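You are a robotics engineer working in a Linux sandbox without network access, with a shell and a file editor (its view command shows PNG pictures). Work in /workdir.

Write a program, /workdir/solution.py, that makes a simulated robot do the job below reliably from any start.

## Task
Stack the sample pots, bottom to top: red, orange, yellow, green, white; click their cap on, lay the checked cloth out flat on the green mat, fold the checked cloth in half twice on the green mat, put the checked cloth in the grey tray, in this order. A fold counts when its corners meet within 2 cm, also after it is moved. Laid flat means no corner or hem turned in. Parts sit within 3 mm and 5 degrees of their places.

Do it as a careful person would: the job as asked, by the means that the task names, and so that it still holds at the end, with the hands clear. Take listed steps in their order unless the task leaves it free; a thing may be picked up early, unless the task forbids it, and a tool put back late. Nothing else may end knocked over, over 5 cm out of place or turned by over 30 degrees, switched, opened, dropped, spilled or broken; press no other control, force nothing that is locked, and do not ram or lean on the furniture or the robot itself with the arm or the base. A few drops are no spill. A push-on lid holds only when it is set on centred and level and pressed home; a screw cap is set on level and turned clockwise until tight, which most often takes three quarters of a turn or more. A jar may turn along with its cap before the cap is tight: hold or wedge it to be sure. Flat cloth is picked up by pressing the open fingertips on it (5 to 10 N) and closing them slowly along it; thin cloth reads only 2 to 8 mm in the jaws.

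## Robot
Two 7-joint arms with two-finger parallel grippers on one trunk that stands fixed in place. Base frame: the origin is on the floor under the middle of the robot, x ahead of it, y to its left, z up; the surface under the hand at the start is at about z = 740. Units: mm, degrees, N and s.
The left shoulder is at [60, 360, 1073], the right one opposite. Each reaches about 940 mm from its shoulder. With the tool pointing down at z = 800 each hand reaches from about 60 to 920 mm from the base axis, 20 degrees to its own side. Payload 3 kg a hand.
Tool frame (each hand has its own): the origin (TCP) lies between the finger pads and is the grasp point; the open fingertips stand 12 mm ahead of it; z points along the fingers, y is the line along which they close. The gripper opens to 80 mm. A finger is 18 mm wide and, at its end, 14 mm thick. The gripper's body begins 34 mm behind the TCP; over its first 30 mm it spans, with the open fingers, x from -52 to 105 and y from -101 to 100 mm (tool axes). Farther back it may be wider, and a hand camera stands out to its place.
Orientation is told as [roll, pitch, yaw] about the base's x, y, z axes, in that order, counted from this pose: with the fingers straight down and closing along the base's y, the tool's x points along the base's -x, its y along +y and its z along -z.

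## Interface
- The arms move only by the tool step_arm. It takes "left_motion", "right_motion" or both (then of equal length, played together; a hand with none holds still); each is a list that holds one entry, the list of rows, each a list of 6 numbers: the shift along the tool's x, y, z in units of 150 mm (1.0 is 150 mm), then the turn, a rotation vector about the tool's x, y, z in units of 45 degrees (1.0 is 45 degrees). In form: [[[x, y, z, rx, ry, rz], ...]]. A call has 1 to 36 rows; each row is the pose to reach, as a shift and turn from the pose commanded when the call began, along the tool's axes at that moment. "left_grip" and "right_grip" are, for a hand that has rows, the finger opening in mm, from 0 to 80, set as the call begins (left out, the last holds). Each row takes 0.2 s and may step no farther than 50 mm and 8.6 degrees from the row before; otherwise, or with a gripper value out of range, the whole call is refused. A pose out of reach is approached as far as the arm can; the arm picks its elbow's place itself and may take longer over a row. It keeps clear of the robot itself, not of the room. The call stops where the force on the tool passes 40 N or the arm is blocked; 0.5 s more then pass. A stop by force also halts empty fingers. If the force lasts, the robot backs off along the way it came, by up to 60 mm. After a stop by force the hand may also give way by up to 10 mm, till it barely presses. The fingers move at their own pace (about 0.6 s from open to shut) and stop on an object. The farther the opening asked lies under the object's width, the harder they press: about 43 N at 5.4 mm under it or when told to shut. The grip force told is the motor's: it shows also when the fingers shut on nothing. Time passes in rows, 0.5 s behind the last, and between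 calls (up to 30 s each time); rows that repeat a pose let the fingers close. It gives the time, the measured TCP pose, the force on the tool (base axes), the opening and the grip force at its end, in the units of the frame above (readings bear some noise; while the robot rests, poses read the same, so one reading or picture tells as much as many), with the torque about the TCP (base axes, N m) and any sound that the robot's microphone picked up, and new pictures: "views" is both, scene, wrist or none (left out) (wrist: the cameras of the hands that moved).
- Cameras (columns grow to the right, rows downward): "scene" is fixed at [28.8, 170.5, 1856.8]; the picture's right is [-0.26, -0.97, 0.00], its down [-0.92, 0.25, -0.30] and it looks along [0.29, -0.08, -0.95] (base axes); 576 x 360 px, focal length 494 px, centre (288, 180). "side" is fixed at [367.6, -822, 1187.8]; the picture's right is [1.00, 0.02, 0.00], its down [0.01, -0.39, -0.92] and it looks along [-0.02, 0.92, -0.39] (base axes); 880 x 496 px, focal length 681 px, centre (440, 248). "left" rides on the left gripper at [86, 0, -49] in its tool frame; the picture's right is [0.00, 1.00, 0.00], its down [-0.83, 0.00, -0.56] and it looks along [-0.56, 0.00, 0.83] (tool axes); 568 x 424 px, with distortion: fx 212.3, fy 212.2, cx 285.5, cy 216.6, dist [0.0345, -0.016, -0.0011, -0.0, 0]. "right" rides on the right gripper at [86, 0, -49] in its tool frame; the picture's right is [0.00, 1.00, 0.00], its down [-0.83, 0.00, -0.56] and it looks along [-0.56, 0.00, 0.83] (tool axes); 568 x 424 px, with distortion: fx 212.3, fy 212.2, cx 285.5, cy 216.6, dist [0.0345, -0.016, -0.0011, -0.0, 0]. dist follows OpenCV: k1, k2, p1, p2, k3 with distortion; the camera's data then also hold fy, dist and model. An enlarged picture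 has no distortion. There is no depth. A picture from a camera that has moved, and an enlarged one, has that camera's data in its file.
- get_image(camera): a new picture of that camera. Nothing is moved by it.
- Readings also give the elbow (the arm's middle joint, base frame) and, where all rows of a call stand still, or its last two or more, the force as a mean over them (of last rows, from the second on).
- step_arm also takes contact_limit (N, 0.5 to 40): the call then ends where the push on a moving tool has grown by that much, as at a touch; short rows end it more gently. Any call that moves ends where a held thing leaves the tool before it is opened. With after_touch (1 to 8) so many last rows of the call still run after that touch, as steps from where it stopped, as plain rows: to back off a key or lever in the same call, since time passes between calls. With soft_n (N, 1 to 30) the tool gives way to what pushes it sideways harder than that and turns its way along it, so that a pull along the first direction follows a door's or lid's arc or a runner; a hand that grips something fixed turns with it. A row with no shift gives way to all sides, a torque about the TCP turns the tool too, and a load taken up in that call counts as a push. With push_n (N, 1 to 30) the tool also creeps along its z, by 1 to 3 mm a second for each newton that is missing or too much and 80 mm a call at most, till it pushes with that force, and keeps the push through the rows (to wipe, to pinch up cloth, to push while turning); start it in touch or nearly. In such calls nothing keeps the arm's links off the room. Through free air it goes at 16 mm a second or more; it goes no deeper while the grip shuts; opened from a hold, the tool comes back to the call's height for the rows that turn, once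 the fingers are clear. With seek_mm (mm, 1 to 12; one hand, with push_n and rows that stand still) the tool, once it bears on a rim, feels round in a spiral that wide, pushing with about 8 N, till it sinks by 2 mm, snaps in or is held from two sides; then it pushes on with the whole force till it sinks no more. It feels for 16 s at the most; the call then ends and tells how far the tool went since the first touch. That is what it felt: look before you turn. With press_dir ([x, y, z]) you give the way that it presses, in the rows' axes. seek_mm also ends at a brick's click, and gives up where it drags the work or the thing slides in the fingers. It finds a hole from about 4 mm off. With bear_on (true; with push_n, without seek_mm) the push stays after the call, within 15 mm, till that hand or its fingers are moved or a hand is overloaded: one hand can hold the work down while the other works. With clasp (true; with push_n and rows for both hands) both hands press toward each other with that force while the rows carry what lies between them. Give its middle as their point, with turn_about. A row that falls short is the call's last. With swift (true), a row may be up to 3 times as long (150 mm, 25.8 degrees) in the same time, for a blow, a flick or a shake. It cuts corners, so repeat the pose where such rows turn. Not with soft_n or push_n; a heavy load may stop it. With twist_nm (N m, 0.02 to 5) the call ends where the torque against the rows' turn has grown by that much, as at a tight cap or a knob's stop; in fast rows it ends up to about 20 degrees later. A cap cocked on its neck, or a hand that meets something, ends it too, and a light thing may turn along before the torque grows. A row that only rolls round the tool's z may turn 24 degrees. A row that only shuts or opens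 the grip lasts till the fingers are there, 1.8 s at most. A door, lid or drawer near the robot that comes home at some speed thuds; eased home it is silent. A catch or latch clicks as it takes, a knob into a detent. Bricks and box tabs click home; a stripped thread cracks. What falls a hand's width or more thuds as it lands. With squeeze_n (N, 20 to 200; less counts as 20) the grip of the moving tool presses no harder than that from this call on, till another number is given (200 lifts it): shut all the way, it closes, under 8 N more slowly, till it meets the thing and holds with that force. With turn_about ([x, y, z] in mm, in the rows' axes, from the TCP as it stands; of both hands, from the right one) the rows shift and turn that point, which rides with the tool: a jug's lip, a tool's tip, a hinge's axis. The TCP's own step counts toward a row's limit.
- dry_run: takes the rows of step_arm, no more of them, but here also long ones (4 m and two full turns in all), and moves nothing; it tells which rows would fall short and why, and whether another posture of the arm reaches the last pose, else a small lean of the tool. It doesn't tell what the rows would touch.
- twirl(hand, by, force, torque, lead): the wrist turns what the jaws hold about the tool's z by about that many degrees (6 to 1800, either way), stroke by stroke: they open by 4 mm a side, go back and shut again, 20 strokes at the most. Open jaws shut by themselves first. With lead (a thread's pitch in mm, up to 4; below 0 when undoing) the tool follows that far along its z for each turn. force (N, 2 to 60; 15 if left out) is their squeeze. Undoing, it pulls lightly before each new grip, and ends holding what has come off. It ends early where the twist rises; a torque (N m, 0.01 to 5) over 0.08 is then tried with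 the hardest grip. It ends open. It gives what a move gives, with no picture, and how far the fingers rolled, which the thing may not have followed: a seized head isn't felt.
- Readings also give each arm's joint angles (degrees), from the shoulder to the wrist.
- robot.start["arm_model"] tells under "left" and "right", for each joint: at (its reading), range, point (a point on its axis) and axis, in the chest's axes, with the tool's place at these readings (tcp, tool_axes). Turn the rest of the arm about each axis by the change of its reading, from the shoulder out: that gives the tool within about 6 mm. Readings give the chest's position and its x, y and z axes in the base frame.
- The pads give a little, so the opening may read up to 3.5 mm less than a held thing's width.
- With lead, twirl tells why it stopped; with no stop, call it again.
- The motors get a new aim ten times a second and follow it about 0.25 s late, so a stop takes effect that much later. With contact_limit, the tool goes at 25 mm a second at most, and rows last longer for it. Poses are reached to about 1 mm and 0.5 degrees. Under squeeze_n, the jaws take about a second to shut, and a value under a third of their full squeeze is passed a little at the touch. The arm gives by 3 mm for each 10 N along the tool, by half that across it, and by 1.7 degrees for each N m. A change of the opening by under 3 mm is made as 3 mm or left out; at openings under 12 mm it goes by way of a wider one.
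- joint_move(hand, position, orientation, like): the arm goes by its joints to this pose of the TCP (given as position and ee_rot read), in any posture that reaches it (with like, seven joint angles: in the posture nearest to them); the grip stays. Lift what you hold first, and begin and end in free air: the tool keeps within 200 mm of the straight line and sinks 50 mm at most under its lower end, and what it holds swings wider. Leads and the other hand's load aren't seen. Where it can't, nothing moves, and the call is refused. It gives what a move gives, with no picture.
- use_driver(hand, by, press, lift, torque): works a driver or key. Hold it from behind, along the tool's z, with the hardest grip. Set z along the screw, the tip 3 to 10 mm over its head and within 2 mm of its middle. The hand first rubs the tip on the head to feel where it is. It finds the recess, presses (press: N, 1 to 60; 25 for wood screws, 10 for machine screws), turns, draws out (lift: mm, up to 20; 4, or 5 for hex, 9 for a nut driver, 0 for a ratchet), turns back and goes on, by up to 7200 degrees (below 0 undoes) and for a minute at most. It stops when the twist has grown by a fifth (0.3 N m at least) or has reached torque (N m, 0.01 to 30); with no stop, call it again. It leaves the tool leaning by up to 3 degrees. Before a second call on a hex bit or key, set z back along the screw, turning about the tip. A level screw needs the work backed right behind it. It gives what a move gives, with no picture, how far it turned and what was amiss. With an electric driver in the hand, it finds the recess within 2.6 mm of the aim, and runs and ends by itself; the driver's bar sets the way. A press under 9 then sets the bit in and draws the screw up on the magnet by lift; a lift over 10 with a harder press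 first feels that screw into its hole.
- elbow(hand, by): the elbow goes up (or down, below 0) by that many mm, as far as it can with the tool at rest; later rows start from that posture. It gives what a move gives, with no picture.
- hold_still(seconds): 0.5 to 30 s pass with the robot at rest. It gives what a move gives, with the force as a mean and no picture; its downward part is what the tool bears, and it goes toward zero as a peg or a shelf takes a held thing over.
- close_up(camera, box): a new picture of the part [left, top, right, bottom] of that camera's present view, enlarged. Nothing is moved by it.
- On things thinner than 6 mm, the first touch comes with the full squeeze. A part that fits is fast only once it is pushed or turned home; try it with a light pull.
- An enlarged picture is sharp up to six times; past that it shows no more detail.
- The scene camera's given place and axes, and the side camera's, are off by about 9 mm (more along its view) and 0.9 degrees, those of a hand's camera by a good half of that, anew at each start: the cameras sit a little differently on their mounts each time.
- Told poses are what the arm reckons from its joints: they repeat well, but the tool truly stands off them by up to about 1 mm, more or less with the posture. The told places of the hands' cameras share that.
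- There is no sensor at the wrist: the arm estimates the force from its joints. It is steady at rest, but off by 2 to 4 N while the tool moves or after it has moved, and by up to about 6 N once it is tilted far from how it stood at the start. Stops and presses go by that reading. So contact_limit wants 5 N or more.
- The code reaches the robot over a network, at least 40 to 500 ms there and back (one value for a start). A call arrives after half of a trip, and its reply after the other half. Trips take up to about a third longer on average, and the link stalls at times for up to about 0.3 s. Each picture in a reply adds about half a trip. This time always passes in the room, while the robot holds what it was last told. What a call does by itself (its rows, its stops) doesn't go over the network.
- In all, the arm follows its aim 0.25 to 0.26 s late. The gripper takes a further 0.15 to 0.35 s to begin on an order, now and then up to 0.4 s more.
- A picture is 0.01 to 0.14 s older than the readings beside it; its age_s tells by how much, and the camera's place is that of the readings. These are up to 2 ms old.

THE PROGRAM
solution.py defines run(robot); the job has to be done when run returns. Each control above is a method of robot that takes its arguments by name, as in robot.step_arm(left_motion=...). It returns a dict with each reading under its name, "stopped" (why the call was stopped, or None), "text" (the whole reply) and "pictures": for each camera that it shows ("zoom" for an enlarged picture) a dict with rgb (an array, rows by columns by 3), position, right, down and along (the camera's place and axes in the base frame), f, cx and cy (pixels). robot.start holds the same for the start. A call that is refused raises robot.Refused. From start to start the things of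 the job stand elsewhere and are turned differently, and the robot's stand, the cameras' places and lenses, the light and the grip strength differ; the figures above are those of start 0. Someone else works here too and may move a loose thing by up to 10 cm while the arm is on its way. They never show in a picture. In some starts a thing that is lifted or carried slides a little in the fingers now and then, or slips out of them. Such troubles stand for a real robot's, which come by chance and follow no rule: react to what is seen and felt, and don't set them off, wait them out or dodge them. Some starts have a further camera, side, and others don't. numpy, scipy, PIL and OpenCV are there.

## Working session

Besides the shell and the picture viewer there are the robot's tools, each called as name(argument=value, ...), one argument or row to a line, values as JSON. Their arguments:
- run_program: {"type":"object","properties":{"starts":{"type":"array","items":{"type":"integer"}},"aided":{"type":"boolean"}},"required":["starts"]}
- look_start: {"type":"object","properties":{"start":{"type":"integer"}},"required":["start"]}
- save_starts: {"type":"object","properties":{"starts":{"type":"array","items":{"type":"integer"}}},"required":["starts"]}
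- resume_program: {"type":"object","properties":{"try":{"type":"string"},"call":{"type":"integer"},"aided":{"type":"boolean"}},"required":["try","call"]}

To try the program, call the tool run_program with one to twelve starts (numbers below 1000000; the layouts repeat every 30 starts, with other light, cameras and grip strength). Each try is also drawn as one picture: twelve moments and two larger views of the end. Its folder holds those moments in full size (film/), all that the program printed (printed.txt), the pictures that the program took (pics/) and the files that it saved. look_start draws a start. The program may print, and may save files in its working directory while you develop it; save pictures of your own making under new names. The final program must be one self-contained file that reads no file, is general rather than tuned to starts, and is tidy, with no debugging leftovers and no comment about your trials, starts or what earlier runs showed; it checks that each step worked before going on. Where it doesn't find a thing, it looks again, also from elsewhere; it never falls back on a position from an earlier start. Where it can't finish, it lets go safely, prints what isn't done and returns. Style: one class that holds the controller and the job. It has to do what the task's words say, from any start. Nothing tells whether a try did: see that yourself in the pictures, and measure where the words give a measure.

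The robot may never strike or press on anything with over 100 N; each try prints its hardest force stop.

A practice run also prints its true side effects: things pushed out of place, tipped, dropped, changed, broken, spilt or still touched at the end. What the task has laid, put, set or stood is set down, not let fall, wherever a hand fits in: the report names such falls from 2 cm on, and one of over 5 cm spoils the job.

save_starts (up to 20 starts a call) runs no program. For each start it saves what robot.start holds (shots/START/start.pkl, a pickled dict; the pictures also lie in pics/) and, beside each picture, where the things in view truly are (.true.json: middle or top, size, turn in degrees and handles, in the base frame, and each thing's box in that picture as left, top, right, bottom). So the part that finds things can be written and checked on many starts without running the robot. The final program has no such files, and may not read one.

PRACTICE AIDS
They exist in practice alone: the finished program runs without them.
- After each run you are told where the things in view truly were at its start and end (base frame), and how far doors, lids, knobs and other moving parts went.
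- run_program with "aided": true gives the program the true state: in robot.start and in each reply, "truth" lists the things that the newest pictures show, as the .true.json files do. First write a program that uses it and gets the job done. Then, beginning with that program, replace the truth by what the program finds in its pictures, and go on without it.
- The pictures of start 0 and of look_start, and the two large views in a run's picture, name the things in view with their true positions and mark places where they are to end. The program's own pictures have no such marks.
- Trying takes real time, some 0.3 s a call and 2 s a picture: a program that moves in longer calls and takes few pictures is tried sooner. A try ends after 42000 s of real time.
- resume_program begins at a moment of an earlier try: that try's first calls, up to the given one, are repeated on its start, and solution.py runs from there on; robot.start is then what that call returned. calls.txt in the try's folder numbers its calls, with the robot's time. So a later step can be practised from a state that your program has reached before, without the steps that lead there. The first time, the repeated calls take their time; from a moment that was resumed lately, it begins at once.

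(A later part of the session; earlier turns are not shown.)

```bash
cd /workdir; cat src/f_pots.py src/g_spread.py
```

```text
    # The pots

    def survey(self, *offsets):
        """Brings the right hand's camera over one place after the other, given from the mat, and yields them."""
        for offset in offsets:
            middle = self.mat + at(offset, 0)
            self.travel({"right": [self.raised("right", 990), (middle + [60, -20, 300], tool(0, 28))]}, grip=80)
            self.untwist("right")
            yield middle

    def locate_tray(self):
        for middle in self.survey((100, -420), (30, -380), (130, -330)):
            self.tray = find_tray(self.picture("right"), middle)
            if self.tray:
                return
        raise GiveUp("the grey tray was not found")

    def locate_parts(self, names):
        """The tops of the parts that are still loose; the first of the names has to be among them."""
        parts = []
        for middle in self.survey((-80, -400), (100, -440), (-100, -200), (-160, -470), (240, -470)):
            for top, looks in find_parts(self.picture("right", [130, 20, 440, 250]), middle, (200, 260)):
                known = [other for other, _ in parts] + self.stack[:1]
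                if all(np.linalg.norm((top - other)[:2]) > 45 for other in known):
                    parts.append((top + TRAY_FLOOR * Z * (outside(top, *self.tray) < 0), looks))
            tops = name_parts(parts, names)
            if len(tops) == len(names):
                return tops
        raise Setback("not all loose pots were found")

    def room_round(self, points, tops):
        """How far these points are from the tray's rim and from the pots with these tops."""
        return min([np.abs(outside(points, *self.tray) + 3).min() - 3]
                   + [np.linalg.norm((points - top)[..., :2], axis=-1).min() - POT_RADIUS for top in tops])

    def sight(self, name, top, axes, grip=None):
        """Measures a top from close by, always from the same place beside it so that errors cancel.

        Returns its place on the expected level, and how much higher it seems to be.
        """
        self.travel({"right": (top - 50 * axes[:, 0] + 70 * Z, axes)}, grip=grip)
        picture = self.picture("right", [175, 60, 395, 225])
        rims = find_rims(picture, top, (12, 12))
        if not rims or np.linalg.norm(rims[0] - top) > 12:
            raise Setback(f"the {name} part is not where it was")
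        return (rims[0] + fit_rim(picture, name, rims[0], (3, 3, 0)), fit_rim(picture, name, rims[0], (4, 4, 8))[2])

    def holds_part(self):
        return abs(self.opening("right") - 2 * POT_RADIUS + 1) < 3

    def take_part(self, name, top, axes):
        """Grips a part by its rim and lifts it clear of the others; returns where the TCP is from its top."""
        self.travel({"right": [(top + 45 * Z, axes), (top + 18 * Z, axes)]}, step=25, grip=64, squeeze_n=50)
        self.travel({"right": (top + (1.0 if name == "cap" else -8.0) * Z, axes)}, step=4, contact_limit=8)
        hold = self.place("right") - top
        self.set_grip(["right"], 0, rest=3)
        if not self.holds_part():
            raise Setback(f"the {name} part is not in the jaws")
        self.travel({"right": self.shifted("right", 52 * Z)}, step=15)
        return hold - (hold @ axes[:, 1]) * axes[:, 1]

    def lower_part(self, seat, axes):
        """Lowers the held part until it bears; returns how far above its seat the TCP then is."""
        self.travel({"right": [(at(seat, self.aim["right"][0][2]), axes), (seat + 18 * Z, axes)]}, step=20)
        aim = at(self.aim["right"][0] + seat - self.place("right"), seat[2])
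        stopped = self.move({"right": [(aim + 12 * Z, axes), (aim - 8 * Z, axes)]}, step=1.5, contact_limit=6)
        if not stopped or not self.holds_part():
            raise Setback("the part did not come to bear")
        return self.place("right")[2] - seat[2]

    def release_part(self):
        for _ in range(3):
            if not self.set_grip(["right"], 66, rest=2):
                break
        self.move({"right": self.shifted("right", 50 * Z)}, step=20, grip=66)

    def carry_part(self, point, axes):
        """Carries the held part level and low, and changes its height only beside the stack."""
        here = self.aim["right"][0]
        beside = max(here, point, key=lambda end: end[0]) - 110 * X
        self.travel({"right": [(at(beside, here[2]), axes), (at(beside, point[2]), axes), (point, axes)]}, step=30)

    def set_aside(self):
        """Sets a part that is still held down in the tray, and frees the hand."""
        if self.holds_part():
            floor, axes = at(self.tray[0], TABLE + TRAY_FLOOR), self.aim["right"][1]
            with suppress(Setback):
                self.travel({"right": self.shifted("right", 30 * Z)}, step=15)
                self.carry_part(floor + 80 * Z, axes)
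                self.move({"right": (floor + 10 * Z, axes)}, step=2, contact_limit=6)
        self.release_part()

    def click_cap(self, top, axes):
        """Presses on the cap with the shut fingertips, here and there, until it is heard to snap in."""
        presses = [(26, top), (35, top)] + [(35, top + 10 * heading(angle)) for angle in (180, 0, 90, 270)]
        while "snap" not in self.heard and "click" not in self.heard:
            if not presses:
                return False
            force, spot = presses.pop(0)
            self.set_grip(["right"], 0)
            self.travel({"right": (tcp_over(spot + 6 * Z, axes), axes)}, step=15)
            self.move({"right": self.shifted("right", -35 * Z)}, step=1.2, contact_limit=force)
            self.move({"right": self.shifted("right", 15 * Z)}, step=8)
        return True

    def add_part(self, names):
        """Puts the first of the loose parts on the stack, which is built behind the tray, out of the cloth's way."""
        name, stack_axes = names[0], tool(-50)
        height = CAP_HEIGHT if name == "cap" else POT_HEIGHT
        others = self.locate_parts(names)
        home = others.pop(name)
        fingers = np.array([(x, y, 0) for x in (-9, 9) for y in (-50, -33, 33, 50)])
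        home_axes = max((tool(yaw) for yaw in sorted(range(-75, 91, 15), key=abs)),
                        key=lambda axes: min(10, self.room_round(home + fingers @ axes.T, others.values())))
        home = self.sight(name, home, home_axes)[0]
        if self.stack:
            goal = self.stack[-1] + (height - NESTING) * Z
        else:
            sites = [self.mat + [x, y, POT_HEIGHT] for y in (-510, -400) for x in (255, 280)]
            goal = max(sites, key=lambda site: min(55, self.room_round(site, others.values())))
        hold = self.take_part(name, home, home_axes)
        self.carry_part(goal + 45 * Z, stack_axes)
        if self.stack:
            self.stack.append(self.sight("topmost", self.stack.pop(), stack_axes)[0])
            goal = at(self.stack[-1] + np.clip(self.stack[0] - self.stack[-1], -0.3, 0.3), goal[2])
        self.heard = ""
        if self.lower_part(goal + hold, stack_axes) > (4.5 if name == "cap" else 2.5) and self.stack:
            raise Setback(f"the {name} part did not sink into its seat")
        self.release_part()
        slack = 2.5 if name != "cap" else 6 * self.click_cap(goal, stack_axes)
        top, rise = self.sight(name, goal, stack_axes, grip=66)
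        if self.stack and (np.linalg.norm(top - goal) >= slack or abs(rise) > slack + 1.5):
            self.take_part(name, top, stack_axes)
            raise Setback(f"the {name} part does not sit right")
        self.stack.append(top)

    def stack_pots(self):
        self.locate_tray()
        for _ in range(3 * len(PARTS)):
            try:
                self.add_part(list(PARTS)[len(self.stack):])
            except Setback:
                self.set_aside()
            if len(self.stack) == len(PARTS):
                return
        raise GiveUp(f"the {list(PARTS)[len(self.stack)]} part could not be stacked")

    # Handling the cloth

    def see_cloth(self, hand, middle):
        """The cloth round this middle, or None; the close view that it is found in is kept."""
        self.view = self.picture(hand)
        cloth = find_cloth(self.view, middle)
        if cloth is None:
            return None
        pixels = project(self.view, cloth[::20])[0]
        box = np.clip([pixels.min(0) - 12, pixels.max(0) + 12], 0, self.view["rgb"].shape[1::-1])
        self.view = self.picture(hand, [int(edge) for edge in box.ravel()])
        return find_cloth(self.view, middle)

    def overview(self):
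        """The cloth on the mat, or None."""
        for station in ([62, 0, 390], [120, -150, 390]):
            self.travel({"left": [self.raised("left", 880), (self.mat + station, tool(0, 24))]})
            self.untwist("left")
            cloth = self.see_cloth("left", self.mat)
            if cloth is not None:
                self.corners = clean_corners(self.view, cloth)
                return cloth
        return None

    def edge_shift(self, hand, edge, inward):
        """The way from where the cloth's edge is expected to where it is seen, along the line that runs inward."""
        line = at(edge, TABLE + 3) + np.arange(30, -40, -0.5)[:, None] * inward
        rgb = colours_at(self.picture(hand), line[:, None] + np.arange(-6, 7)[:, None] * np.cross(inward, Z))[0]
        bare = cloth_coloured(rgb).mean(1) < 0.5
        if bare[0] or not bare.any():
            raise Setback("the cloth's edge is not where it was")
        return at(line[bare.argmax()] - edge, 0)

    def holds_cloth(self, hand):
        return 0.6 < self.opening(hand) < 25 and self.state[hand + "_gripper_force"] > 2

    def grips_weakly(self, hand):
        return self.state[hand + "_gripper_force"] < 12

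    def regrip(self, hand):
        self.set_grip([hand], self.opening(hand) + 4, squeeze_n=200, pressing=True)
        self.set_grip([hand], 0, rest=3, pressing=True)

    def hover(self, poses, **options):
        """Brings hands over these poses, clear of the cloth."""
        self.travel({hand: [self.raised(hand, 850), (at(point, 850), axes)] for hand, (point, axes) in poses.items()},
                    **options)
        for hand, (point, axes) in poses.items():
            if apart(self.place(hand), point) > 6 or np.linalg.norm(turn_between(self.pose(hand)[1], axes)) > 6:
                raise Setback(f"the {hand} hand does not reach the cloth")

    def press(self, poses, depth):
        """Lowers the fingertips on to what lies under these poses, and then that much deeper."""
        self.travel({hand: (point + 14 * Z, axes) for hand, (point, axes) in poses.items()}, step=25)
        pressed = {}
        for hand, (point, axes) in poses.items():
            self.move({hand: (point - 7 * Z, axes)}, step=1.5, contact_limit=5, pressing=True)
            softness = np.interp(apart(point, SHOULDER[hand]), [300, 420, 570, 800], [0.6, 1, 1, 1.4])
            pressed[hand] = at(point, self.place(hand)[2] - depth * softness), axes
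        self.move(pressed, step=1.5, pressing=True)
        return pressed

    def gather(self, poses, width, creep=0.0):
        """Presses the open fingertips on the cloth and closes them slowly, easing off if they catch on the mat.

        The poses are (point, axes, inward); for each mm that the jaws close, the hands creep that far inward.
        """
        pressed, relief = self.press({hand: pose[:2] for hand, pose in poses.items()}, 3), 0
        for opening in [*np.linspace(width, 13, int(width / 5) - 1)[1:], 0]:
            ways = {hand: (point + (width - max(opening, 6)) * creep * poses[hand][2] + relief * Z, axes)
                    for hand, (point, axes) in pressed.items()}
            if "limit" in (self.move(ways, grip=opening, pressing=True) or ""):
                relief += 3

    def straddle(self, edges, hold, bite, roll):
        """Hovers over (point, inward) edges; returns the poses with one finger on the mat and one a bite inside."""
        poses = {}
        for hand, (edge, inward) in edges.items():
            axes, skew = jaws_along(hand, edge, inward, hold)
            across = turn(skew * Z) @ inward
            axes = pointed(axes, across, roll)
            inner = at(edge, TABLE) + bite * unit(inward + across)
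            if outside(inner - across * (bite + GAP + 14), *self.tray) < 10:
                raise Setback("there is no room for a finger beside the tray")
            poses[hand] = tcp_over(inner - across * (bite + GAP) / 2, axes), axes, across
        self.hover({hand: pose[:2] for hand, pose in poses.items()}, grip=bite + GAP, squeeze_n=200)
        return {hand: (point + self.edge_shift(hand, *edges[hand]), *rest) for hand, (point, *rest) in poses.items()}

    def pinch(self, edges, hold, bite=BITE, roll=1.5, creep=0.5):
        """Pinches up the cloth at (point, inward) edges."""
        for bite in bite + np.array([0, 4, 8]):
            self.gather(self.straddle(edges, hold, bite, roll), bite + GAP, creep)
            self.set_grip(edges, 0, squeeze_n=20, pressing=True)
            for hand in filter(self.grips_weakly, edges):
                self.regrip(hand)
            edges = {hand: edge for hand, edge in edges.items() if not self.holds_cloth(hand)}
            if not edges:
                return
        raise Setback("the cloth could not be pinched up")

    def carry(self, ways, **options):
        """A move of hands that hold the cloth."""
        self.travel(ways, grip=0, **options)
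        if not all(self.holds_cloth(hand) for hand in ways):
            raise Setback("the cloth slipped out of a hand")

    def let_go(self, *hands):
        self.set_grip(hands, 40)
        self.move({hand: self.raised(hand, 880) for hand in hands}, grip=40)

    def unroll(self, goals, flap):
        """Sets the held flaps of this length down and strokes them out to their (point, outward) goals."""
        axes = {hand: jaws_along(hand, *goal, LAYING)[0] for hand, goal in goals.items()}

        def through(*stations):
            return {hand: [(tcp_over(point + (along - flap) * outward + height * Z, axes[hand]), axes[hand])
                           for along, height in stations] for hand, (point, outward) in goals.items()}

        self.carry(through((0, 5)), step=12)
        self.set_grip(goals, 15)
        self.move(through((10, 5), (16, 9), (flap + 7, 9), (flap + 7, PAT)), step=5, grip=15, rest=2)
        self.move(through((flap + 7, 17)))
        self.let_go(*goals)

    def put_down(self):
        """Trails whatever a hand still holds down on to the mat, and lets go."""
        holding = [hand for hand in HANDS if self.holds_cloth(hand) and self.place(hand)[2] > TABLE + 25]
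        if holding:
            for hand in HANDS:
                if hand not in holding:
                    self.let_go(hand)
                    self.move({hand: self.berth(hand)})
            axes = {hand: tool() for hand in HANDS}
            ways = self.abreast(260 if len(holding) > 1 else 180, axes, [(390, 300, 0), (560, 45, 0)])
            for _ in range(3):
                if not self.move({hand: [self.raised(hand, 950), *ways[hand]] for hand in holding}, step=30):
                    break
            self.misses += map(self.place, holding)
        self.let_go(*HANDS)

    def smooth(self, hand, point, outward, height, length=60):
        """Strokes a corner or hem outward with the shut fingertips, and pats down the crease that a pinch has left."""
        out = point - SHOULDER[hand]
        axes = tool(nearest_turn(bearing(outward), bearing(out), 90), np.interp(apart(out, 0 * X), [320, 420], [20, 0]))
        start, end = (tcp_over(point - reach * outward, axes) for reach in (length, 16))
        self.hover({hand: (start, axes)}, grip=0)
        self.travel({hand: (start + 20 * Z, axes)}, step=25)
        self.travel({hand: [(spot, axes) for spot in (start + height * Z, end + height * Z, end + PAT * Z)]}, step=6, rest=2)
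        self.travel({hand: self.raised(hand, 850)})

    def uncurl(self, tip, outward):
        """Bends back a corner that curls up from a pinch, by gathering it into a low ridge and spreading that again."""
        axes = jaws_along("left", tip, outward, {"left": (0, 0)})[0]

        def pose(inset, height):
            return tcp_over(tip - inset * outward + height * Z, axes), axes

        self.hover({"left": pose(100, 0)}, grip=32, squeeze_n=200)
        self.travel({"left": pose(100, 16)}, step=25)
        self.travel({"left": [pose(95, 6), pose(24, 6), pose(24, PAT)]}, step=7)
        self.move({"left": pose(24, -5)}, step=0.7, contact_limit=5, pressing=True)
        height = self.place("left")[2] - pose(24, 0)[0][2] - np.interp(apart(tip, SHOULDER["left"]), [270, 400], [1, 1.5])
        for opening in (26, 20, 13, 32):
            self.move({"left": pose(40 - opening / 2, height)}, grip=opening, pressing=True)
        self.travel({"left": self.raised("left", 850)})

    def slide(self, start, axes, end, end_axes):
        """Bears lightly on the cloth with the left hand's fingertips, and takes it along over the mat."""
        poses = {"left": (tcp_over(start, axes), axes)}
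        self.hover(poses, grip=76)
        height = self.press(poses, 0.7)["left"][0][2]
        self.travel({"left": (at(tcp_over(end, end_axes), height), end_axes)}, step=10, pressing=True)

    def drag(self, cloth, goal):
        """Slides the cloth until it lies square, with its middle at the goal."""
        middle, angle = lie_of(cloth)
        spin, ahead = turn(-angle * Z), 0.2 * sides_of(cloth).min() * unit(goal - middle)
        self.slide(middle + ahead, spin.T @ tool(0, 8), goal + spin @ ahead, tool(0, 8))

    # Spreading the cloth

    @property
    def lane(self):
        """The y of the line along the mat that suits the reach of both arms and leaves room beside the tray."""
        return np.clip(270, max(self.mat[1] - 62, self.tray[0][1] + TRAY[1] / 2 + LONG / 2 + 52), self.mat[1] + 50)

    def best_corner(self, hand, holder=None):
        """The best of the corners last seen, if possible the one at a long hem's length from the hand that holds on."""
        def rated(corner):
            point, inward, score = corner
            axes, skew = jaws_along(hand, point, inward, CASTING)
            wrist, reach = point - WRIST * axes[:, 2], apart(point, SHOULDER[hand])
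            excesses = [0, 310 - reach, (420 - reach) / 7, apart(wrist, SHOULDER[hand]) - 770, abs(skew) / 3,
                        outside(point, self.mat + 30 * X, 0, MAT + [100, -20])]
            if holder:
                excesses.append(240 - apart(point, self.place(holder)))
            if holder == "left":
                arm = self.place("left") - SHOULDER["left"]
                excesses.append(170 + (wrist - SHOULDER["left"]) @ unit(np.cross(Z, arm)))
            return point, inward, score - max(excesses) / 60 - 0.3 * sum(apart(point, miss) < 40 for miss in self.misses)

        def worth(corner):
            point, inward, score = corner
            if not holder:
                return score + point @ heading(110) / 1000
            off_hem = abs(nearest_turn(bearing(self.place(holder) - point) - bearing(inward), 0, 360)) - 45
            return min(score, 0.55 + score / 10) - abs(apart(point, self.place(holder)) - LONG + 30) / 800 - abs(off_hem) / 150

        return max(map(rated, self.corners), key=worth)

    def pinch_corner(self, hand, corner):
        self.misses.append(corner[0])
        self.pinch({hand: corner[:2]}, CASTING, creep=0)
        self.misses = []

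    def cast(self, yaw, length):
        """Lifts the cloth, which hangs down this far from the left hand, and casts it out over the mat."""
        tip, way = self.mat + [-105, -235, 0], heading(53)
        start, *swing = [(tip + length * (along * way + height * Z) + 50 * Z, tool(yaw)) for along, height in CAST]
        self.park("right")
        self.carry({"left": [self.raised("left", 900), (at(start[0], 1295), start[1]), start]}, rest=4)
        self.carry({"left": swing}, step=SWIFT, rest=1)

    def take_second_corner(self):
        """Casts the cloth from the corner in the left hand until another lies open for the right hand."""
        length = np.hypot(LONG, SHORT)
        for yaw, enough in ((20, 0.62), (80, 0.55), (-30, 0.45), (50, 0.0)):
            self.cast(yaw, length)
            self.travel({"right": (self.mat + [20, -230, 290], tool(0, 15))})
            cloth = self.see_cloth("right", self.mat)
            if cloth is None:
                length = SHORT
                continue
            self.corners = clean_corners(self.view, cloth)
            corner = self.best_corner("right", "left")
            if corner[2] > enough:
                return self.pinch_corner("right", corner)
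            if length < SHORT - 20:
                break
            length = np.clip(apart(cloth, self.place("left")).max() + 40, SHORT - 50, np.hypot(LONG, SHORT))
        self.misses = [self.place("left")]
        self.let_go("left")
        raise Setback("no second corner came to lie open")

    def abreast(self, span, axes, stations):
        """Ways for both hands, this far apart across the mat, through (x, height, lean of the fingers) stations.

        An arm is slow when it is stretched out, so the right hand leans over where the lane is far to the left.
        """
        axes = {**axes, "right": pointed(axes["right"], Y, np.degrees(max(0, self.lane - 275) / WRIST))}
        return {hand: [(np.array([x, self.lane + SIDE[hand] * span / 2, TABLE + height]), pointed(axes[hand], X, lean))
                       for x, height, lean in stations] for hand in HANDS}

    def stretch(self, widest, axes):
        """Lifts the cloth that both hands hold and draws it taut; returns how far apart they then are."""
        span = np.clip(apart(*map(self.place, HANDS)), 290, min(widest, 460)) - 20
        self.carry(self.abreast(span, axes, [(540, 210, 0), (420, 440, 0)]), step=35)
        self.move(self.abreast(widest, axes, [(420, 440, 0)]), step=3, contact_limit=6)
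        return apart(*map(self.place, HANDS))

    def fling(self, span, axes, hang, hem):
        """Flings the cloth away from the robot, and draws it back over the mat to near the x of the hem."""
        top = hang + 45
        start, *swing, end = [(hem + along, height, lean) for along, height, lean in (
            (100, top, 0), (190, top, 7), (280, top, 14), (370, top, 20), (280, top - 50, 15), (120, 50, 0), (45, 32, 0))]
        self.carry(self.abreast(span, axes, [start]), rest=3)
        self.carry(self.abreast(span, axes, swing), step=SWIFT, rest=1)
        self.carry(self.abreast(span, axes, [end]), step=20)

    def change_corners(self):
        """Gives the free left hand a corner, so that if possible a long hem is between the hands."""
        corner = self.best_corner("left", "right")
        if self.span > WIDEST - 10 and apart(corner[0], self.place("right")) < SHORT - 15:
            dropped = min(self.corners, key=lambda other: apart(other[0], self.misses[0]))
            self.let_go("right")
            self.pinch({"left": dropped[:2], "right": corner[:2]}, CASTING, creep=0)
        else:
            self.pinch_corner("left", corner)

    def fling_by_corners(self):
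        """Flings the cloth open from two corners; the right hand keeps its hold."""
        if self.holds_cloth("right") and self.flings < 4:
            self.change_corners()
        else:
            self.let_go("right")
            self.park("right")
            self.pinch_corner("left", self.best_corner("left"))
            self.take_second_corner()
            self.flings = 0
        axes = {"left": tool(90, 15), "right": pointed(tool(), Y, 15)}
        self.span = self.stretch(WIDEST, axes)
        hang = np.interp(self.span, [SHORT - 10, SHORT + 10, LONG + 10, LONG + 50], [LONG, SHORT, SHORT, 290])
        self.fling(self.span - 25, axes, hang, 290)
        self.misses = [self.place("left")]
        self.let_go("left")
        self.flings += 2 if LONG - 8 < self.span < WIDEST - 3 else 1

    def lay_by_hem(self, corners, hem=305):
        """Takes the far corners, flings the cloth out so that it turns over, and lays them down on the near side."""
        self.pinch(corners, LAYING)
        axes = {"left": tool(48, 15), "right": tool(130)}
        span = self.stretch(LONG - 2 ** 0.5 * BITE, axes)
        self.fling(span - 8, axes, SHORT, hem)
        reach = span / 2 + (BITE - 3) / 2 ** 0.5
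        self.unroll({hand: (at((hem, self.lane + side * reach), TABLE), unit(side * Y - X)) for hand, side in SIDE.items()},
                    BITE - 3)
        self.park("right")
        self.smoothings, cloth = 0, self.overview()
        if cloth is not None and lies_across(cloth):
            for side in (1, -1):
                self.uncurl(*near_tip(cloth, side))

    def spread(self, cloth):
        """Does the next thing that this cloth needs to come to lie flat."""
        corners, share = far_long_hem(self.corners), len(cloth) / (LONG * SHORT)
        if measures(cloth, *SPREAD) and not self.holds_cloth("right"):
            dents = [dent for dent in dents_of(cloth)[:4] if dent[0] >= 7.5]
            if self.smoothings < 2 and dents and dents[0][0] < 30:
                self.smoothings += 1
                for _, point, outward in dents:
                    self.smooth("left", point, outward, 9 - 2 * self.smoothings)
                return
            corners, self.lays = far_tips(cloth), 0
        elif corners is None and share > 0.72 and lies_across(cloth):
            corners = far_tips(cloth)
        if corners is None or share < 0.6 or self.lays == 4:
            self.lays = 0
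            return self.fling_by_corners()
        self.lays += 1
        self.let_go("right")
        tip = corners["right"][0]
        if outside(tip, *self.tray) < 36 or apart(tip, SHOULDER["right"]) > 795:
            self.park("right")
            self.drag(cloth, lie_of(cloth)[0] + at((635, self.lane - LONG / 2 + 10), tip[2]) - tip)
        else:
            self.lay_by_hem(corners)

    def shake_out(self, cloth):
        """Lifts badly folded cloth by its top layer alone, near a free corner, so that it falls open."""
        corner, sides = corner_frame(cloth, 1 if self.folds == 1 else -1, 1)
        self.folds = 0
        self.take_crease({"left": (tcp_over(corner + 70 * sides.sum(0), tool()), tool())}, 50)
        self.cast(20, LONG)
        self.let_go("left")
```

```bash
cd /workdir; cat src/h_fold.py src/z_run.py; cat dev/mk.sh dev/r_var.py dev/sub.py dev/v.sh dev/c.sh
```

```text
    # Folding and putting away

    def take_crease(self, poses, width):
        """Gathers the cloth under these poses into a ridge, and eases the jaws to free what is caught under the tips."""
        for _ in range(3):
            self.hover(poses, grip=width, squeeze_n=200)
            self.gather({hand: (*pose, 0 * X) for hand, pose in poses.items()}, width)
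            self.set_grip(poses, 0, rest=3, pressing=True)
            self.move({hand: (point + 6 * Z, axes) for hand, (point, axes) in poses.items()}, squeeze_n=200)
            for hand in poses:
                self.regrip(hand)
            poses = {hand: pose for hand, pose in poses.items() if not self.holds_cloth(hand)}
            if not poses:
                return
        raise Setback("the cloth could not be pinched up")

    def catch_ridge(self, poses, spot, across):
        """Draws the right hand's ridge across the cloth, and closes the left hand on it where it rises at this spot.

        Pressing there would gather the upper layer alone; the lower one follows it into the jaws only while the cloth
        slides over the mat. Returns how far the cloth was drawn.
        """
        def shifted(hand, shift):
            return poses[hand][0] + shift, poses[hand][1]

        def flanks(picture, middle):
            return np.array([stripe_phase(picture, middle + 62 * way + 5 * Z, -way) for way in (along, -along)])

        along = np.cross(across, Z)
        flat, drawn_in, pull = flanks(self.view, spot), np.zeros(2), 0
        self.travel({"left": [shifted("left", 60 * Z), shifted("left", 14 * Z)]}, grip=44, squeeze_n=200)
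        for opening in 7 * [44.0] + [37.0, 31.0, 25.0, 19.0, 13.0]:
            if opening < 44 or drawn_in.sum() < 20:
                pull += 8.5
                ridge = np.clip(np.diff(drawn_in) / 2, -8, 8) * along - pull * across
                self.travel({"left": shifted("left", ridge + 14 * Z),
                             "right": shifted("right", (22 + pull / 3) * Z - pull * across)}, step=6, left_grip=opening)
                drawn_in = check_shift(flanks(self.picture("left"), spot - pull * across), flat, drawn_in)
        self.travel({"left": self.shifted("left", -4 * Z)})
        self.set_grip(["left"], 0, rest=3)
        if self.opening("left") < TWO_LAYERS:
            raise Setback("the ridge did not reach the left hand")
        return -pull * across

    def hang_and_trail(self, poses, hang, angle, goal):
        """Lifts the crease that was taken at these poses until both halves hang together, and lays them at the goal.

        The halves hang down this far, and the crease faces along the angle. They are drawn up over the table's near
        edge, so that no corner is set down on its tip and tucked under.
        """
        middle, spin = at(np.mean([point for point, _ in poses.values()], axis=0), TABLE), turn(-angle * Z)

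        def through(*stations):
            return {hand: [(at((x, goal[1]), TABLE + height) + spin @ (point - middle), pointed(spin @ axes, -X, lean))
                           for x, height, lean in stations] for hand, (point, axes) in poses.items()}

        beyond = TABLE_EDGE - 25
        self.carry({hand: (point + (hang + 30) * Z, axes) for hand, (point, axes) in poses.items()}, step=20)
        self.carry(through((400, hang + 30, 25), (beyond, hang + 20, 45), (beyond, hang - 55, 45)), step=25, rest=2)
        self.carry(through((goal[0] - hang, hang - 55, 40), (goal[0], 20, 27)), step=15)
        self.set_grip(poses, 22)
        self.move(through((goal[0] + 25, 45, 27)), step=5, grip=22)
        self.let_go(*poses)
        self.park("right")
        self.folds, self.smoothings = self.folds + 1, 0

    def fold_first(self, cloth):
        """The near hem may be wavy, so its middle is told by the stripe that runs to it from the far hem's middle."""
        self.phases = {signs: check_phases(self.view, *corner_frame(cloth, *signs)) for signs in ((-1, 1), (1, 1))}
        corners, angle = corners_of(cloth), lie_of(cloth)[1]
        far, near = ((corners[x, 1] + corners[x, -1]) / 2 - 19 * x * heading(angle) for x in (1, -1))
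        along = heading(angle + 90)
        far = stripe_border(self.view, far, along)
        near = near + check_shift(*(stripe_phase(self.view, spot, along) for spot in (near, far))) * along
        angle = bearing(far - near)
        poses = {hand: (tcp_over(spot, tool()), tool(angle)) for hand, spot in zip(HANDS, (far, near))}
        goal = at((495, self.lane - 20), TABLE)
        self.take_crease(poses, 42)
        self.hang_and_trail(poses, LONG / 2 - 20, angle - 90, goal + (LONG / 4 - 30) * X)
        self.slide(goal, tool(), goal, tool(-70))

    def fold_second(self, cloth):
        """The crease is so short that the hands have to lean apart."""
        corners = corners_of(cloth)
        free, joined = ((corners[1, y] + corners[-1, y]) / 2 for y in (1, -1))
        across, angle = unit(free - joined), bearing(free - joined) - 90
        free, joined = (stripe_border(self.view, spot, heading(angle)) for spot in (free - 16 * across, joined + 18 * across))
        grips = {"left": (free, tool(angle - 90, -12)), "right": (joined - 7 * across, tool(angle + 90, -7))}
        poses = {hand: (tcp_over(*grip), grip[1]) for hand, grip in grips.items()}
        self.hover({"left": (free + 60 * across, grips["left"][1])})
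        self.take_crease({"right": poses["right"]}, 46)
        shift = self.catch_ridge(poses, grips["left"][0], across)
        self.hang_and_trail({hand: (point + shift, axes) for hand, (point, axes) in poses.items()}, SHORT / 2 - 20, angle,
                            at((490, max(self.by_tray[1], 150)), TABLE))

    @property
    def by_tray(self):
        """Where the folded cloth lies before it goes into the tray."""
        return at((self.tray[0][0] - 170, max(self.tray[0][1] + 272, self.mat[1] - 168)), TABLE)

    def corners_meet(self, cloth, slack):
        """Whether the corners of the top layer are as good as at those of the folded cloth's outline."""
        frames = {signs: corner_frame(cloth, *signs) for signs in list(self.phases)[:3 - self.folds]}
        return all(shortfall(self.view, corner + 6 * self.folds * Z, sides, self.phases[signs]) < slack
                   for signs, (corner, sides) in frames.items())

    def put_in_tray(self, cloth):
        """Takes the cloth where both folds meet, so that no layer can slide, and trails it over the rim."""
        self.park("left")
        self.locate_tray()
        corners = corners_of(cloth)
        inward = unit(corners[-1, 1] - corners[1, -1])
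        self.pinch({"right": (corners[1, -1], inward)}, LAYING, 34, roll=2.5)
        middle, angle, _ = self.tray
        end = at(middle - 96 * heading(angle + 127), TABLE + TRAY_FLOOR + 20)

        def over_tray(*stations):
            return [(end + before * heading(angle + 136) + height * Z, tool(angle + 45)) for before, height in stations]

        lift = [self.shifted("right", 15 * inward + 50 * Z), self.shifted("right", 80 * Z)]
        self.carry({"right": lift + over_tray((225, 72))}, step=15)
        self.carry({"right": over_tray((120, 72), (65, 55), (25, 36), (-16, 26), (0, 0))}, step=8)
        self.set_grip(["right"], 34)
        self.move({"right": over_tray((0, 24), (-20, 28), (-20, 120))}, step=10, grip=34)

    def cloth_in_tray(self):
        """The cloth if it lies in the tray or over its rim, else None."""
        floor = at(self.tray[0], TABLE + TRAY_FLOOR)
        for station in ([-25, 100, 290], [60, -20, 300]):
            self.travel({"right": [self.raised("right", 990), (floor + station, tool(0, 20))]}, grip=80)
            cloth = self.see_cloth("right", floor)
            if cloth is not None and outside(cloth, *self.tray).min() < -40:
                return dyed_part(self.view, cloth)
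        return None

    def take_from_tray(self, cloth):
        inner = cloth[outside(cloth, *self.tray) < outside(cloth, *self.tray).min() + 30].mean(0)
        spot = self.tray[0] + np.clip(inner - self.tray[0], -55, 55)
        point = tcp_over(at(spot, TABLE + TRAY_FLOOR), tool())
        self.take_crease({"right": (point, tool())}, 70)
        self.carry({"right": self.raised("right", 1180)}, step=20)
        self.put_down()
        self.park("right")

    def check_tray(self):
        """Tells whether the cloth lies folded in the tray; if it is there but not so, it goes back on the mat."""
        self.put_down()
        self.park("left")
        cloth = self.cloth_in_tray()
        if cloth is None:
            raise Setback("the cloth was not found")
        if self.folds == 2 and self.lies_stowed(cloth):
            return True
        self.folds = 0
        self.take_from_tray(cloth)
        return False

    def lies_stowed(self, cloth):
        return (measures(cloth, (190, 160), (232, 205), 0.5) and self.corners_meet(cloth, 18)
                and outside(cloth, *self.tray).max() < 10)

    def tend_cloth(self):
        """Looks at the cloth and does the next thing that it needs; tells whether it then lies folded in the tray."""
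        cloth = self.overview()
        if cloth is None or np.median(outside(cloth, *self.tray)) < 0:
            return self.check_tray()
        middle, angle = lie_of(cloth)
        lane = at((490, self.lane), TABLE)
        if not self.folds:
            if self.holds_cloth("right") or not lies_flat(cloth, 7.5 if self.smoothings < 2 else 11.5):
                self.spread(cloth)
            elif apart(middle, lane) > 30 or outside(cloth, self.mat, 0, MAT).max() > 0:
                self.drag(cloth, lane)
            else:
                self.fold_first(cloth)
        elif not measures(cloth, *FOLDED[self.folds]) or not self.corners_meet(cloth, 17):
            self.shake_out(cloth)
        elif self.folds == 1:
            self.fold_second(cloth)
        elif not self.smoothings:
            self.smoothings = 1
            self.smooth("left", corners_of(cloth)[-1, 1], heading(angle + 135), 14)
        elif apart(middle, self.by_tray) > 14 or abs(angle) > 6:
            self.drag(cloth, self.by_tray)
        else:
            self.put_in_tray(cloth)
            return self.check_tray()
        return False

    def fold_cloth(self):
        for _ in range(STEPS):
            try:
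                if self.tend_cloth():
                    return
            except Setback:
                self.clear_hands()
        raise GiveUp("the cloth did not come to lie as it should")

    # The whole job

    def clear_hands(self):
        self.put_down()
        for hand in HANDS[::-1]:
            self.move({hand: self.berth(hand)})
            self.untwist(hand)

    def run(self):
        to_do = ["stacking and capping the pots", "laying out and folding the cloth, and putting it in the tray"]
        try:
            self.get_bearings()
            for step in (self.stack_pots, self.fold_cloth):
                step()
                self.clear_hands()
                del to_do[0]
        except (GiveUp, Setback, self.robot.Refused) as reason:
            print(f"Stopped, because {reason}. Not done: {'; '.join(to_do)}.")
            self.clear_hands()


def run(robot):
    Job(robot).run()
# usage: sh dev/mk.sh <<EOF  (run function on stdin)
cd /workdir; cat src/[a-y]_*.py dev/dbg.py - > solution.py; python3 -m py_compile solution.py && rm -rf __pycache__
def run(robot):
    global LIMIT; LIMIT=1250
    Job(Spy(robot)).run()
def sub(f,a,b):
    f='/workdir/src/'+f.removesuffix('.py')+'.py'; s=open(f).read(); assert a in s,(f,a); open(f,'w').write(s.replace(a,b))
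def between(f,a,b,new):
    f='/workdir/src/'+f.removesuffix('.py')+'.py'; s=open(f).read(); i=s.index(a); k=s.index(b,i) if b else len(s); open(f,'w').write(s[:i]+new+s[k:])
# usage: v.sh labfile statedir 'python line'
cd /workdir; (cat dev/$1.py; sh dev/hd.sh runs/$2; echo "    $3") | sh dev/mk.sh
cd /workdir; date; d=$(ls -d runs/* | tail -1); grep -E "peek|SETB" $d/log.txt | cut -c6-100; python3 dev/flow.py ${1:-180} $d/0*.png
```

```bash
cd /workdir; cat dev/dbg.py dev/ev.py dev/ld.py dev/ov.py dev/tn.py dev/hd.sh; nproc; free -g; ls runs | tail -30
```

```text
# ---- development only
import builtins, pickle, time, re, traceback, sys
np.set_printoptions(precision=1,suppress=True,linewidth=200)
def log(*a):
    with open('log.txt','a') as f: builtins.print(*a,file=f)
class Spy:
    def __init__(s,r):
        s.r=r; s.start=r.start; s.Refused=r.Refused; s.truth={}; s.n=0; s.t=0; s.note(r.start)
    def note(s,o):
        for t in o.get('truth') or []: s.truth[t['name']+('_top' if 'top' in t else '')]=t
    def cloth(s):
        t=s.truth.get('checked cloth')
        if not t: return ''
        c=np.array(t['own_corners']); d=sorted(int(np.linalg.norm(c[i]-c[k])) for i in range(4) for k in range(i))
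        return f"{c.astype(int).tolist()} {t['lies_open']} top{t['top_z']:.0f} d{d}"
    def __getattr__(s,name):
        def f(**k):
            o=getattr(s.r,name)(**k); s.n+=1; s.note(o)
            fr=sys._getframe(1); names=[]
            while fr and len(names)<2:
                if fr.f_code.co_name not in('move','travel','set_grip','<dictcomp>','<listcomp>','w'): names.append(fr.f_code.co_name)
                fr=fr.f_back
            if 'left_position' in o and name!='dry_run':
                s.t=o['time_s']
                hs=[h for h in HANDS if h+'_motion' in k or k.get('hand')==h]
                ex=[l for l in o['text'].split('\n') if not l.startswith(('left_','right_','time_s','chest','left joints','right joints'))]
                ex=re.sub(r'the force on the tool changed by as much.*|; the commanded pose is now the measured one|\(the readings are from after the stop\)|approached as far as the arm can|stops so far[^N]*N','',' '.join(ex))
                log(f"#{s.n} {o['time_s']} {'<'.join(names)}",*[f"{h[0]}{np.array(o[h+'_position'])} {np.array(o[h+'_ee_rot'])} F{o[h+'_force'][2]} o{o[h+"_opening"]} g{o[h+"_gripper_force"]:.0f} j3={o[h+'_joint angles'][2]:.0f}" for h in hs],ex)
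            return o
        return f
def keep(job,name,obj):
    pickle.dump((obj,dict(job.robot.truth),job.mat,{h:job.pose(h) for h in HANDS}),open(f'{job.robot.n:03d}_{name}.pkl','wb'))
_picture=Job.picture
def picture(self,hand,box=None):
    p=_picture(self,hand,box); self.first=getattr(self,"first",None) or p; keep(self,sys._getframe(1).f_code.co_name,p); return p
Job.picture=picture
def shot(j,name,p,half,cam='side'):
    pic=j.robot.start['pictures'].get(cam) if 'pictures' in j.robot.start else None
    if pic is None:
        try: pic=list(j.robot.get_image(camera=cam)['pictures'].values())[0]; j.robot.start.setdefault('pictures',{})[cam]=pic
        except Exception: return
    (u,v),_=project(pic,p); r=half*pic['f']/((p-pic['position'])@np.array(pic['along'])); hh,ww=pic['rgb'].shape[:2]
    o=j.robot.close_up(camera=cam,box=[int(max(0,u-r)),int(max(0,v-r)),int(min(ww,u+r)),int(min(hh,v+r))])
    cv2.imwrite(f'{j.robot.n:03d}_{name}.png',list(o['pictures'].values())[0]['rgb'][...,::-1]); log('shot',name,j.robot.cloth())
def jaws(j,name,h,box=(225,190,345,290)):
    o=j.robot.close_up(camera=h,box=list(box)); cv2.imwrite(f'{j.robot.n:03d}_{name}.png',o['pictures']['zoom']['rgb'][...,::-1])
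def peek(j,name):
    if j.robot.truth:
        h=min(HANDS,key=lambda h:j.place(h)[2]); o=j.robot.get_image(camera=h); cv2.imwrite(f'{j.robot.n:03d}_{name}.png',o['pictures'][h]['rgb'][...,::-1]); log('peek',name,j.place(h).astype(int),j.robot.cloth())

def spy_on(name,before=None,after=None):
    f=getattr(Job,name)
    def w(self,*a,**k):
        if before: before(self,*a,**k)
        r=f(self,*a,**k)
        if after: after(self,r,*a,**k)
        return r
    setattr(Job,name,w)
def tell(j,cloth,tag='cloth'):
    if cloth is None: log(tag,0,'none',j.robot.cloth())
    else: log(tag, round(len(cloth)/LONG/SHORT,3), sides_of(cloth).T.ravel().astype(int), round(len(cloth)/sides_of(cloth).mean(0).prod(),3), [int(d[0]) for d in dents_of(cloth)[:3]], j.robot.cloth())
for n in 'take_second_corner shake_out fling_by_corners smooth drag fold_first fold_second put_in_tray take_from_tray fold_cloth'.split():
    spy_on(n,lambda j,*a,n=n,**k:log('DO',n))
spy_on('lay_by_hem',lambda j,hem:log('DO','lay' if far_long_hem(j.corners) else 'tips'))
spy_on('see_cloth',after=lambda j,r,*a:tell(j,r))
spy_on('cloth_in_tray',after=lambda j,r:tell(j,r,'intray'))
spy_on('stretch',after=lambda j,r,*a:log('span',r))
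spy_on('edge_shift',after=lambda j,r,h,e,i:log('edge',h,round(r@i,1)))
spy_on('lower_part',after=lambda j,r,*a:log('short',round(r,1)))
spy_on('sight',after=lambda j,r,n,top,a,**k:log('sight',n,r[0]-top,round(r[1],1)))
spy_on('click_cap',after=lambda j,r,*a:log('click',r))
spy_on('check_tray',after=lambda j,r:log('DONE' if r else 'REDO',j.robot.t))
spy_on('get_bearings',after=lambda j,r:log('STATE',f"j.mat=np.array({j.mat.round(2).tolist()}); j.mount={{h:np.array(v) for h,v in { {h:v.round(3).tolist() for h,v in j.mount.items()} }.items()}}"))
spy_on('locate_tray',after=lambda j,r:log('STATE',f"j.tray=(np.array({j.tray[0].round(1).tolist()}),{j.tray[1]},TRAY)"))
LIMIT=1e9
def overdue(j):
    if j.robot.t>LIMIT: raise GiveUp('practice time is over')
spy_on('tend_cloth',overdue)
Setback.__init__=lambda s,m:(log('SETBACK',m),Exception.__init__(s,m))[1]
GiveUp.__init__=lambda s,m:(log('GIVEUP',m),Exception.__init__(s,m))[1]
_cs=check_shift
def check_shift(p,r,about=0):
    o=_cs(p,r,about)
    if sys._getframe(1).f_code.co_name in ('catch_ridge','fold_first'): log('drawn',o)
    return o
_sf=shortfall
def shortfall(*a):
    o=_sf(*a); log('shortfall',round(o,1)); return o
spy_on('pinch',lambda j,e,h,*a,**k:h is CASTING and len(e)==2 and log('DO','swap'))
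spy_on('hang_and_trail',lambda j,*a:(log('jaws',j.opening('left'),j.opening('right')),peek(j,'pinched')))
spy_on('carry',after=lambda j,r,*a,**k:k.get('step')==25 and peek(j,'hang'))
def vary(**choices):
    def pick(j,*a):
        rng=np.random.default_rng(int(j.robot.t*10))
        for k,v in choices.items(): globals()[k]=v[rng.integers(len(v))]; log('jaws',k,globals()[k])
    return pick

spy_on('catch_ridge',lambda j,*a:jaws(j,'r','right',(165,200,405,380)),lambda j,*a:jaws(j,'l','left',(165,200,405,380)))
spy_on('uncurl',lambda j,t,o:log('DO','u',t))
Job.cloth_in_tray0=Job.cloth_in_tray
import sys,re
short=dict(take_second_corner='cast',fling_by_corners='fl',smooth='s',drag='dr',fold_first='FOLD1',fold_second='FOLD2',put_in_tray='PUT',take_from_tray='FETCH',fold_cloth='|')
for d in sys.argv[1:]:
    out=[]; n=''; last=''
    for l in open(d+'/log.txt'):
        l=l.rstrip()
        if l.startswith('#'):
            n=l.split()[0]; f=l.split()[2].split('<')[0]
            for k,t in ((r'limit at (\d+)','F'),('left the tool','LEFT'),('blocked','BLK'),('meet','MEET'),('thud','THUD'),('out of reach','OOR')):
                m=re.search(k,l)
                if m and not(t=='LEFT' and f=='gather'): out.append(f'{n}{f}:{t}{m.group(1) if m.groups() else ""}')
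        elif l.startswith('shortfall'): out.append('sf%d'%float(l.split()[1]))
        elif l.startswith('span'): out.append('sp%d'%float(l.split()[1]))
        elif l.startswith('DO '):
            k=l.split()[1]; out.append(short.get(k,k)+(n if k not in('u','smooth','drag','fling_by_corners') else ''))
        elif l.startswith('cloth'):
            m=re.search(r'\]\] ([\d.]+).* d(\[.*\])',l)
            if m:
                D=eval(m.group(2)); ex=f' m{D[5]}' if D[5]<70 else f' m{D[0]},{D[1]}' if D[1]<50 and D[2]>350 else ''
                out.append(f'({int(100*float(m.group(1)))}{ex})')
            else: out.append(f'({int(100*float(l.split()[1]))})')
        elif re.match('SETBACK|DONE|REDO|GIVE',l): out.append(n+l[:50].replace('SETBACK','!'))
    print(d[5:],' '.join(out))
import glob,pickle,json,sys,time
from PIL import Image
exec(''.join(open(f).read() for f in sorted(glob.glob('/workdir/src/[a-d]_*.py'))))
np.set_printoptions(precision=2,suppress=True,linewidth=200)
def load(f):
    p=json.load(open(f[:-4]+'.json')); p['position']=np.array(p['position']); p['rgb']=np.array(Image.open(f).convert('RGB')); return p
def sheet(ims,cols,out='/workdir/pics/m.png'):
    h=max(i.shape[0] for i in ims); w=max(i.shape[1] for i in ims); M=np.zeros((h*((len(ims)+cols-1)//cols),w*cols,3),np.uint8)
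    for k,i in enumerate(ims): M[h*(k//cols):,w*(k%cols):][:i.shape[0],:i.shape[1]]=i if i.ndim==3 else i[...,None]
    Image.fromarray(M).save(out)
exec(open('/workdir/dev/ld.py').read())
# usage: ov.py cols run_start:n ...  rectified overview with found outline and true corners
ims=[]
for a in sys.argv[2:]:
  d,*ns=a.split(':'); num=lambda f:int(f.split('/')[-1].split('_')[0])
  fs=sorted(glob.glob('runs/'+d.replace('_','_start')+'/*.pkl'),key=num)
  for n in map(int,ns):
    f=[f for f in fs if num(f)<=n][-1]; pic,tr,mat,_=pickle.load(open(f,'rb'))
    g=level_grid(mat+2*Z,(260,310)); rgb=colours_at(pic,g)[0].astype(np.uint8).copy(); c=find_cloth(pic,mat)
    px=lambda p:tuple(int(v) for v in np.unravel_index(apart(g,np.array(p,float)).argmin(),g.shape[:2])[::-1])
    m=(cKDTree(c[:,:2]).query(g[...,:2],distance_upper_bound=1)[0]<.9).astype(np.uint8)
    cv2.drawContours(rgb,cv2.findContours(m,cv2.RETR_LIST,cv2.CHAIN_APPROX_NONE)[0],-1,(0,0,255),1)
    for p in corners_of(c).values(): cv2.circle(rgb,px(p),3,(255,255,0),1)
    cv2.putText(rgb,f'{d[4:]}#{num(f)}',(2,14),0,.5,(255,255,0)); ims.append(rgb)
sheet(ims,int(sys.argv[1]))
exec(open('/workdir/dev/ld.py').read())
rows=[]
for d in sorted(glob.glob('runs/*')):
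    if d[5:8] not in('081','096','113','121','145','064'): continue
    for f in sorted(glob.glob(d+'/*see_cloth.pkl'))[::-1]:
        pic,tr,mat,_=pickle.load(open(f,'rb')); t=tr.get('checked cloth')
        if t and t['lies_open']>.97 and pic['f']>300:
            g=level_grid(mat+2*Z,(215,280)); rgb,seen=colours_at(pic,g); r,b=tints(rgb)
            c=np.array(t['own_corners'],np.float32)[:,:2]
            e=np.roll(c,-1,0)-c; n=np.c_[-e[:,1],e[:,0]]; n/=np.linalg.norm(n,axis=1)[:,None]; n*=np.sign(((c.mean(0)-c)*n).sum(1))[:,None]
            ins=((g[...,None,:2]-c)*n).sum(-1).min(-1)
            I=(ins>12)&seen; O=(ins<-22)&(ins>-60)&seen
            ro=cv2.morphologyEx(r.astype(np.float32),cv2.MORPH_OPEN,disc(2))
            rows.append([int(d[14:]),*np.percentile(r[I],[.3,12,50]),*np.percentile(ro[O],[50,99.5]),np.percentile(b[I],.3),np.percentile(b[I],99.7)]); break
rows=np.array(rows); print(rows[np.argsort(rows[:,2])])
# usage: hd.sh run_dir : the first lines of run() for resuming it
echo 'def run(robot):'; echo '    j=Job(Spy(robot))'; grep STATE $1/log.txt | head -2 | sed 's/STATE/   /'
2
               total        used        free      shared  buff/cache   available
Mem:               3           0           2           0           1           3
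Swap:              0           0           0
129_start158
130_start158
131_start158
132_start158
133_start158
134_start158
135_start158
136_start158
137_start218
138_start218
139_start218
140_start218
141_start218
142_start218
143_start221
144_start221
145_start222
145_start223
145_start224
145_start225
145_start226
145_start227
145_start228
145_start229
145_start240
145_start241
145_start242
145_start243
146_start223
147_start223
```

```bash
cd /workdir; time python3 dev/tn.py
```

```text
[[213.     0.01   0.03   0.21  -0.4   -0.31  -0.11   0.05]
 [130.     0.03   0.05   0.22  -0.37  -0.29  -0.13   0.01]
 [163.     0.02   0.06   0.24  -0.43  -0.19  -0.19  -0.04]
 [188.     0.03   0.06   0.23  -0.49  -0.27  -0.11   0.05]
 [229.     0.04   0.07   0.24  -0.48  -0.3   -0.09   0.06]
 [139.     0.04   0.08   0.25  -0.49  -0.22  -0.14   0.05]
 [222.     0.05   0.08   0.25  -0.41  -0.28  -0.1    0.07]
 [136.     0.05   0.08   0.27  -0.46  -0.25  -0.09   0.1 ]
 [155.     0.05   0.08   0.27  -0.41   0.6   -0.17   0.  ]
 [225.     0.06   0.08   0.27  -0.33  -0.25  -0.14   0.04]
 [227.     0.01   0.08   0.26  -0.36  -0.23  -0.16   0.02]
 [195.     0.07   0.09   0.27  -0.29  -0.23  -0.14   0.03]
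 [192.     0.05   0.1    0.28  -0.4   -0.21  -0.18  -0.01]
 [242.     0.     0.1    0.29  -0.47  -0.16  -0.17   0.1 ]
 [125.     0.08   0.1    0.28  -0.38  -0.22  -0.16  -0.02]
 [184.    -0.     0.11   0.28  -0.46  -0.15  -0.15   0.14]
 [135.     0.09   0.11   0.3   -0.3   -0.22  -0.14   0.02]
 [183.     0.09   0.11   0.3   -0.32  -0.24  -0.15  -0.01]
 [197.     0.08   0.11   0.29  -0.33  -0.25  -0.2   -0.03]
 [215.     0.07   0.11   0.29  -0.38  -0.23  -0.13   0.06]
 [161.     0.08   0.12   0.29  -0.36  -0.17  -0.16   0.  ]
 [241.     0.05   0.12   0.31  -0.43  -0.17  -0.22  -0.01]
 [228.     0.05   0.12   0.3   -0.44  -0.15  -0.16   0.07]
 [157.     0.06   0.12   0.29  -0.44  -0.16  -0.17   0.03]
 [186.     0.05   0.12   0.31  -0.39  -0.18  -0.12   0.1 ]
 [214.     0.     0.13   0.31  -0.43  -0.11  -0.22   0.01]
 [210.     0.04   0.13   0.31  -0.42   0.52  -0.15   0.14]
 [193.     0.09   0.13   0.32  -0.41  -0.15  -0.17   0.02]
 [190.     0.1    0.13   0.31  -0.29  -0.2   -0.2   -0.04]
 [152.     0.07   0.13   0.31  -0.4   -0.15  -0.21  -0.01]
 [159.     0.06   0.13   0.32  -0.45  -0.16  -0.2   -0.02]
 [194.     0.1    0.13   0.32  -0.35  -0.23  -0.17  -0.02]
 [166.     0.07   0.13   0.3   -0.4   -0.15  -0.13   0.08]
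 [160.     0.1    0.13   0.31  -0.31  -0.18  -0.18  -0.02]
 [150.     0.06   0.13   0.31  -0.4   -0.13  -0.21   0.04]
 [164.     0.1    0.13   0.32  -0.36   0.32  -0.19   0.  ]
 [223.     0.05   0.14   0.32  -0.41  -0.12  -0.2    0.05]
 [131.     0.07   0.14   0.32  -0.44  -0.12  -0.19   0.05]
 [196.     0.09   0.14   0.32  -0.4   -0.12  -0.21  -0.04]
 [181.     0.06   0.14   0.33  -0.36   1.27  -0.19   0.08]
 [211.     0.03   0.14   0.33  -0.43  -0.12  -0.21   0.02]
 [180.     0.04   0.14   0.33  -0.42  -0.12  -0.16   0.13]
 [199.     0.07   0.14   0.33  -0.47  -0.1   -0.23   0.02]
 [189.     0.07   0.14   0.33  -0.43  -0.11  -0.18   0.04]
 [226.     0.09   0.14   0.33  -0.41  -0.13  -0.19   0.04]
 [126.     0.11   0.14   0.32  -0.41  -0.12  -0.19  -0.02]
 [217.     0.1    0.15   0.32  -0.41  -0.13  -0.18   0.01]
 [158.     0.09   0.15   0.34  -0.43  -0.11  -0.23  -0.01]
 [240.     0.06   0.15   0.33  -0.39  -0.11  -0.2    0.03]
 [153.     0.11   0.15   0.33  -0.27  -0.18  -0.15   0.05]
 [182.     0.1    0.15   0.33  -0.41  -0.12  -0.21   0.01]
 [134.     0.07   0.15   0.33  -0.37  -0.11  -0.15   0.08]
 [129.     0.12   0.15   0.34  -0.42  -0.1   -0.2    0.  ]
 [167.     0.13   0.16   0.34  -0.32  -0.16  -0.21  -0.05]
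 [156.     0.11   0.16   0.34  -0.4   -0.12  -0.19  -0.02]
 [133.     0.12   0.16   0.35  -0.33  -0.16  -0.21  -0.06]
 [218.     0.1    0.16   0.35  -0.43  -0.09  -0.19   0.02]
 [151.     0.09   0.17   0.35  -0.37  -0.09  -0.23   0.  ]
 [185.     0.1    0.18   0.35  -0.38  -0.09  -0.21   0.04]
 [221.     0.14   0.19   0.37  -0.36  -0.08  -0.23  -0.02]
 [224.     0.17   0.24   0.42  -0.26  -0.02  -0.21   0.02]]
real	0m3.552s
user	0m3.379s
sys	0m0.367s
```

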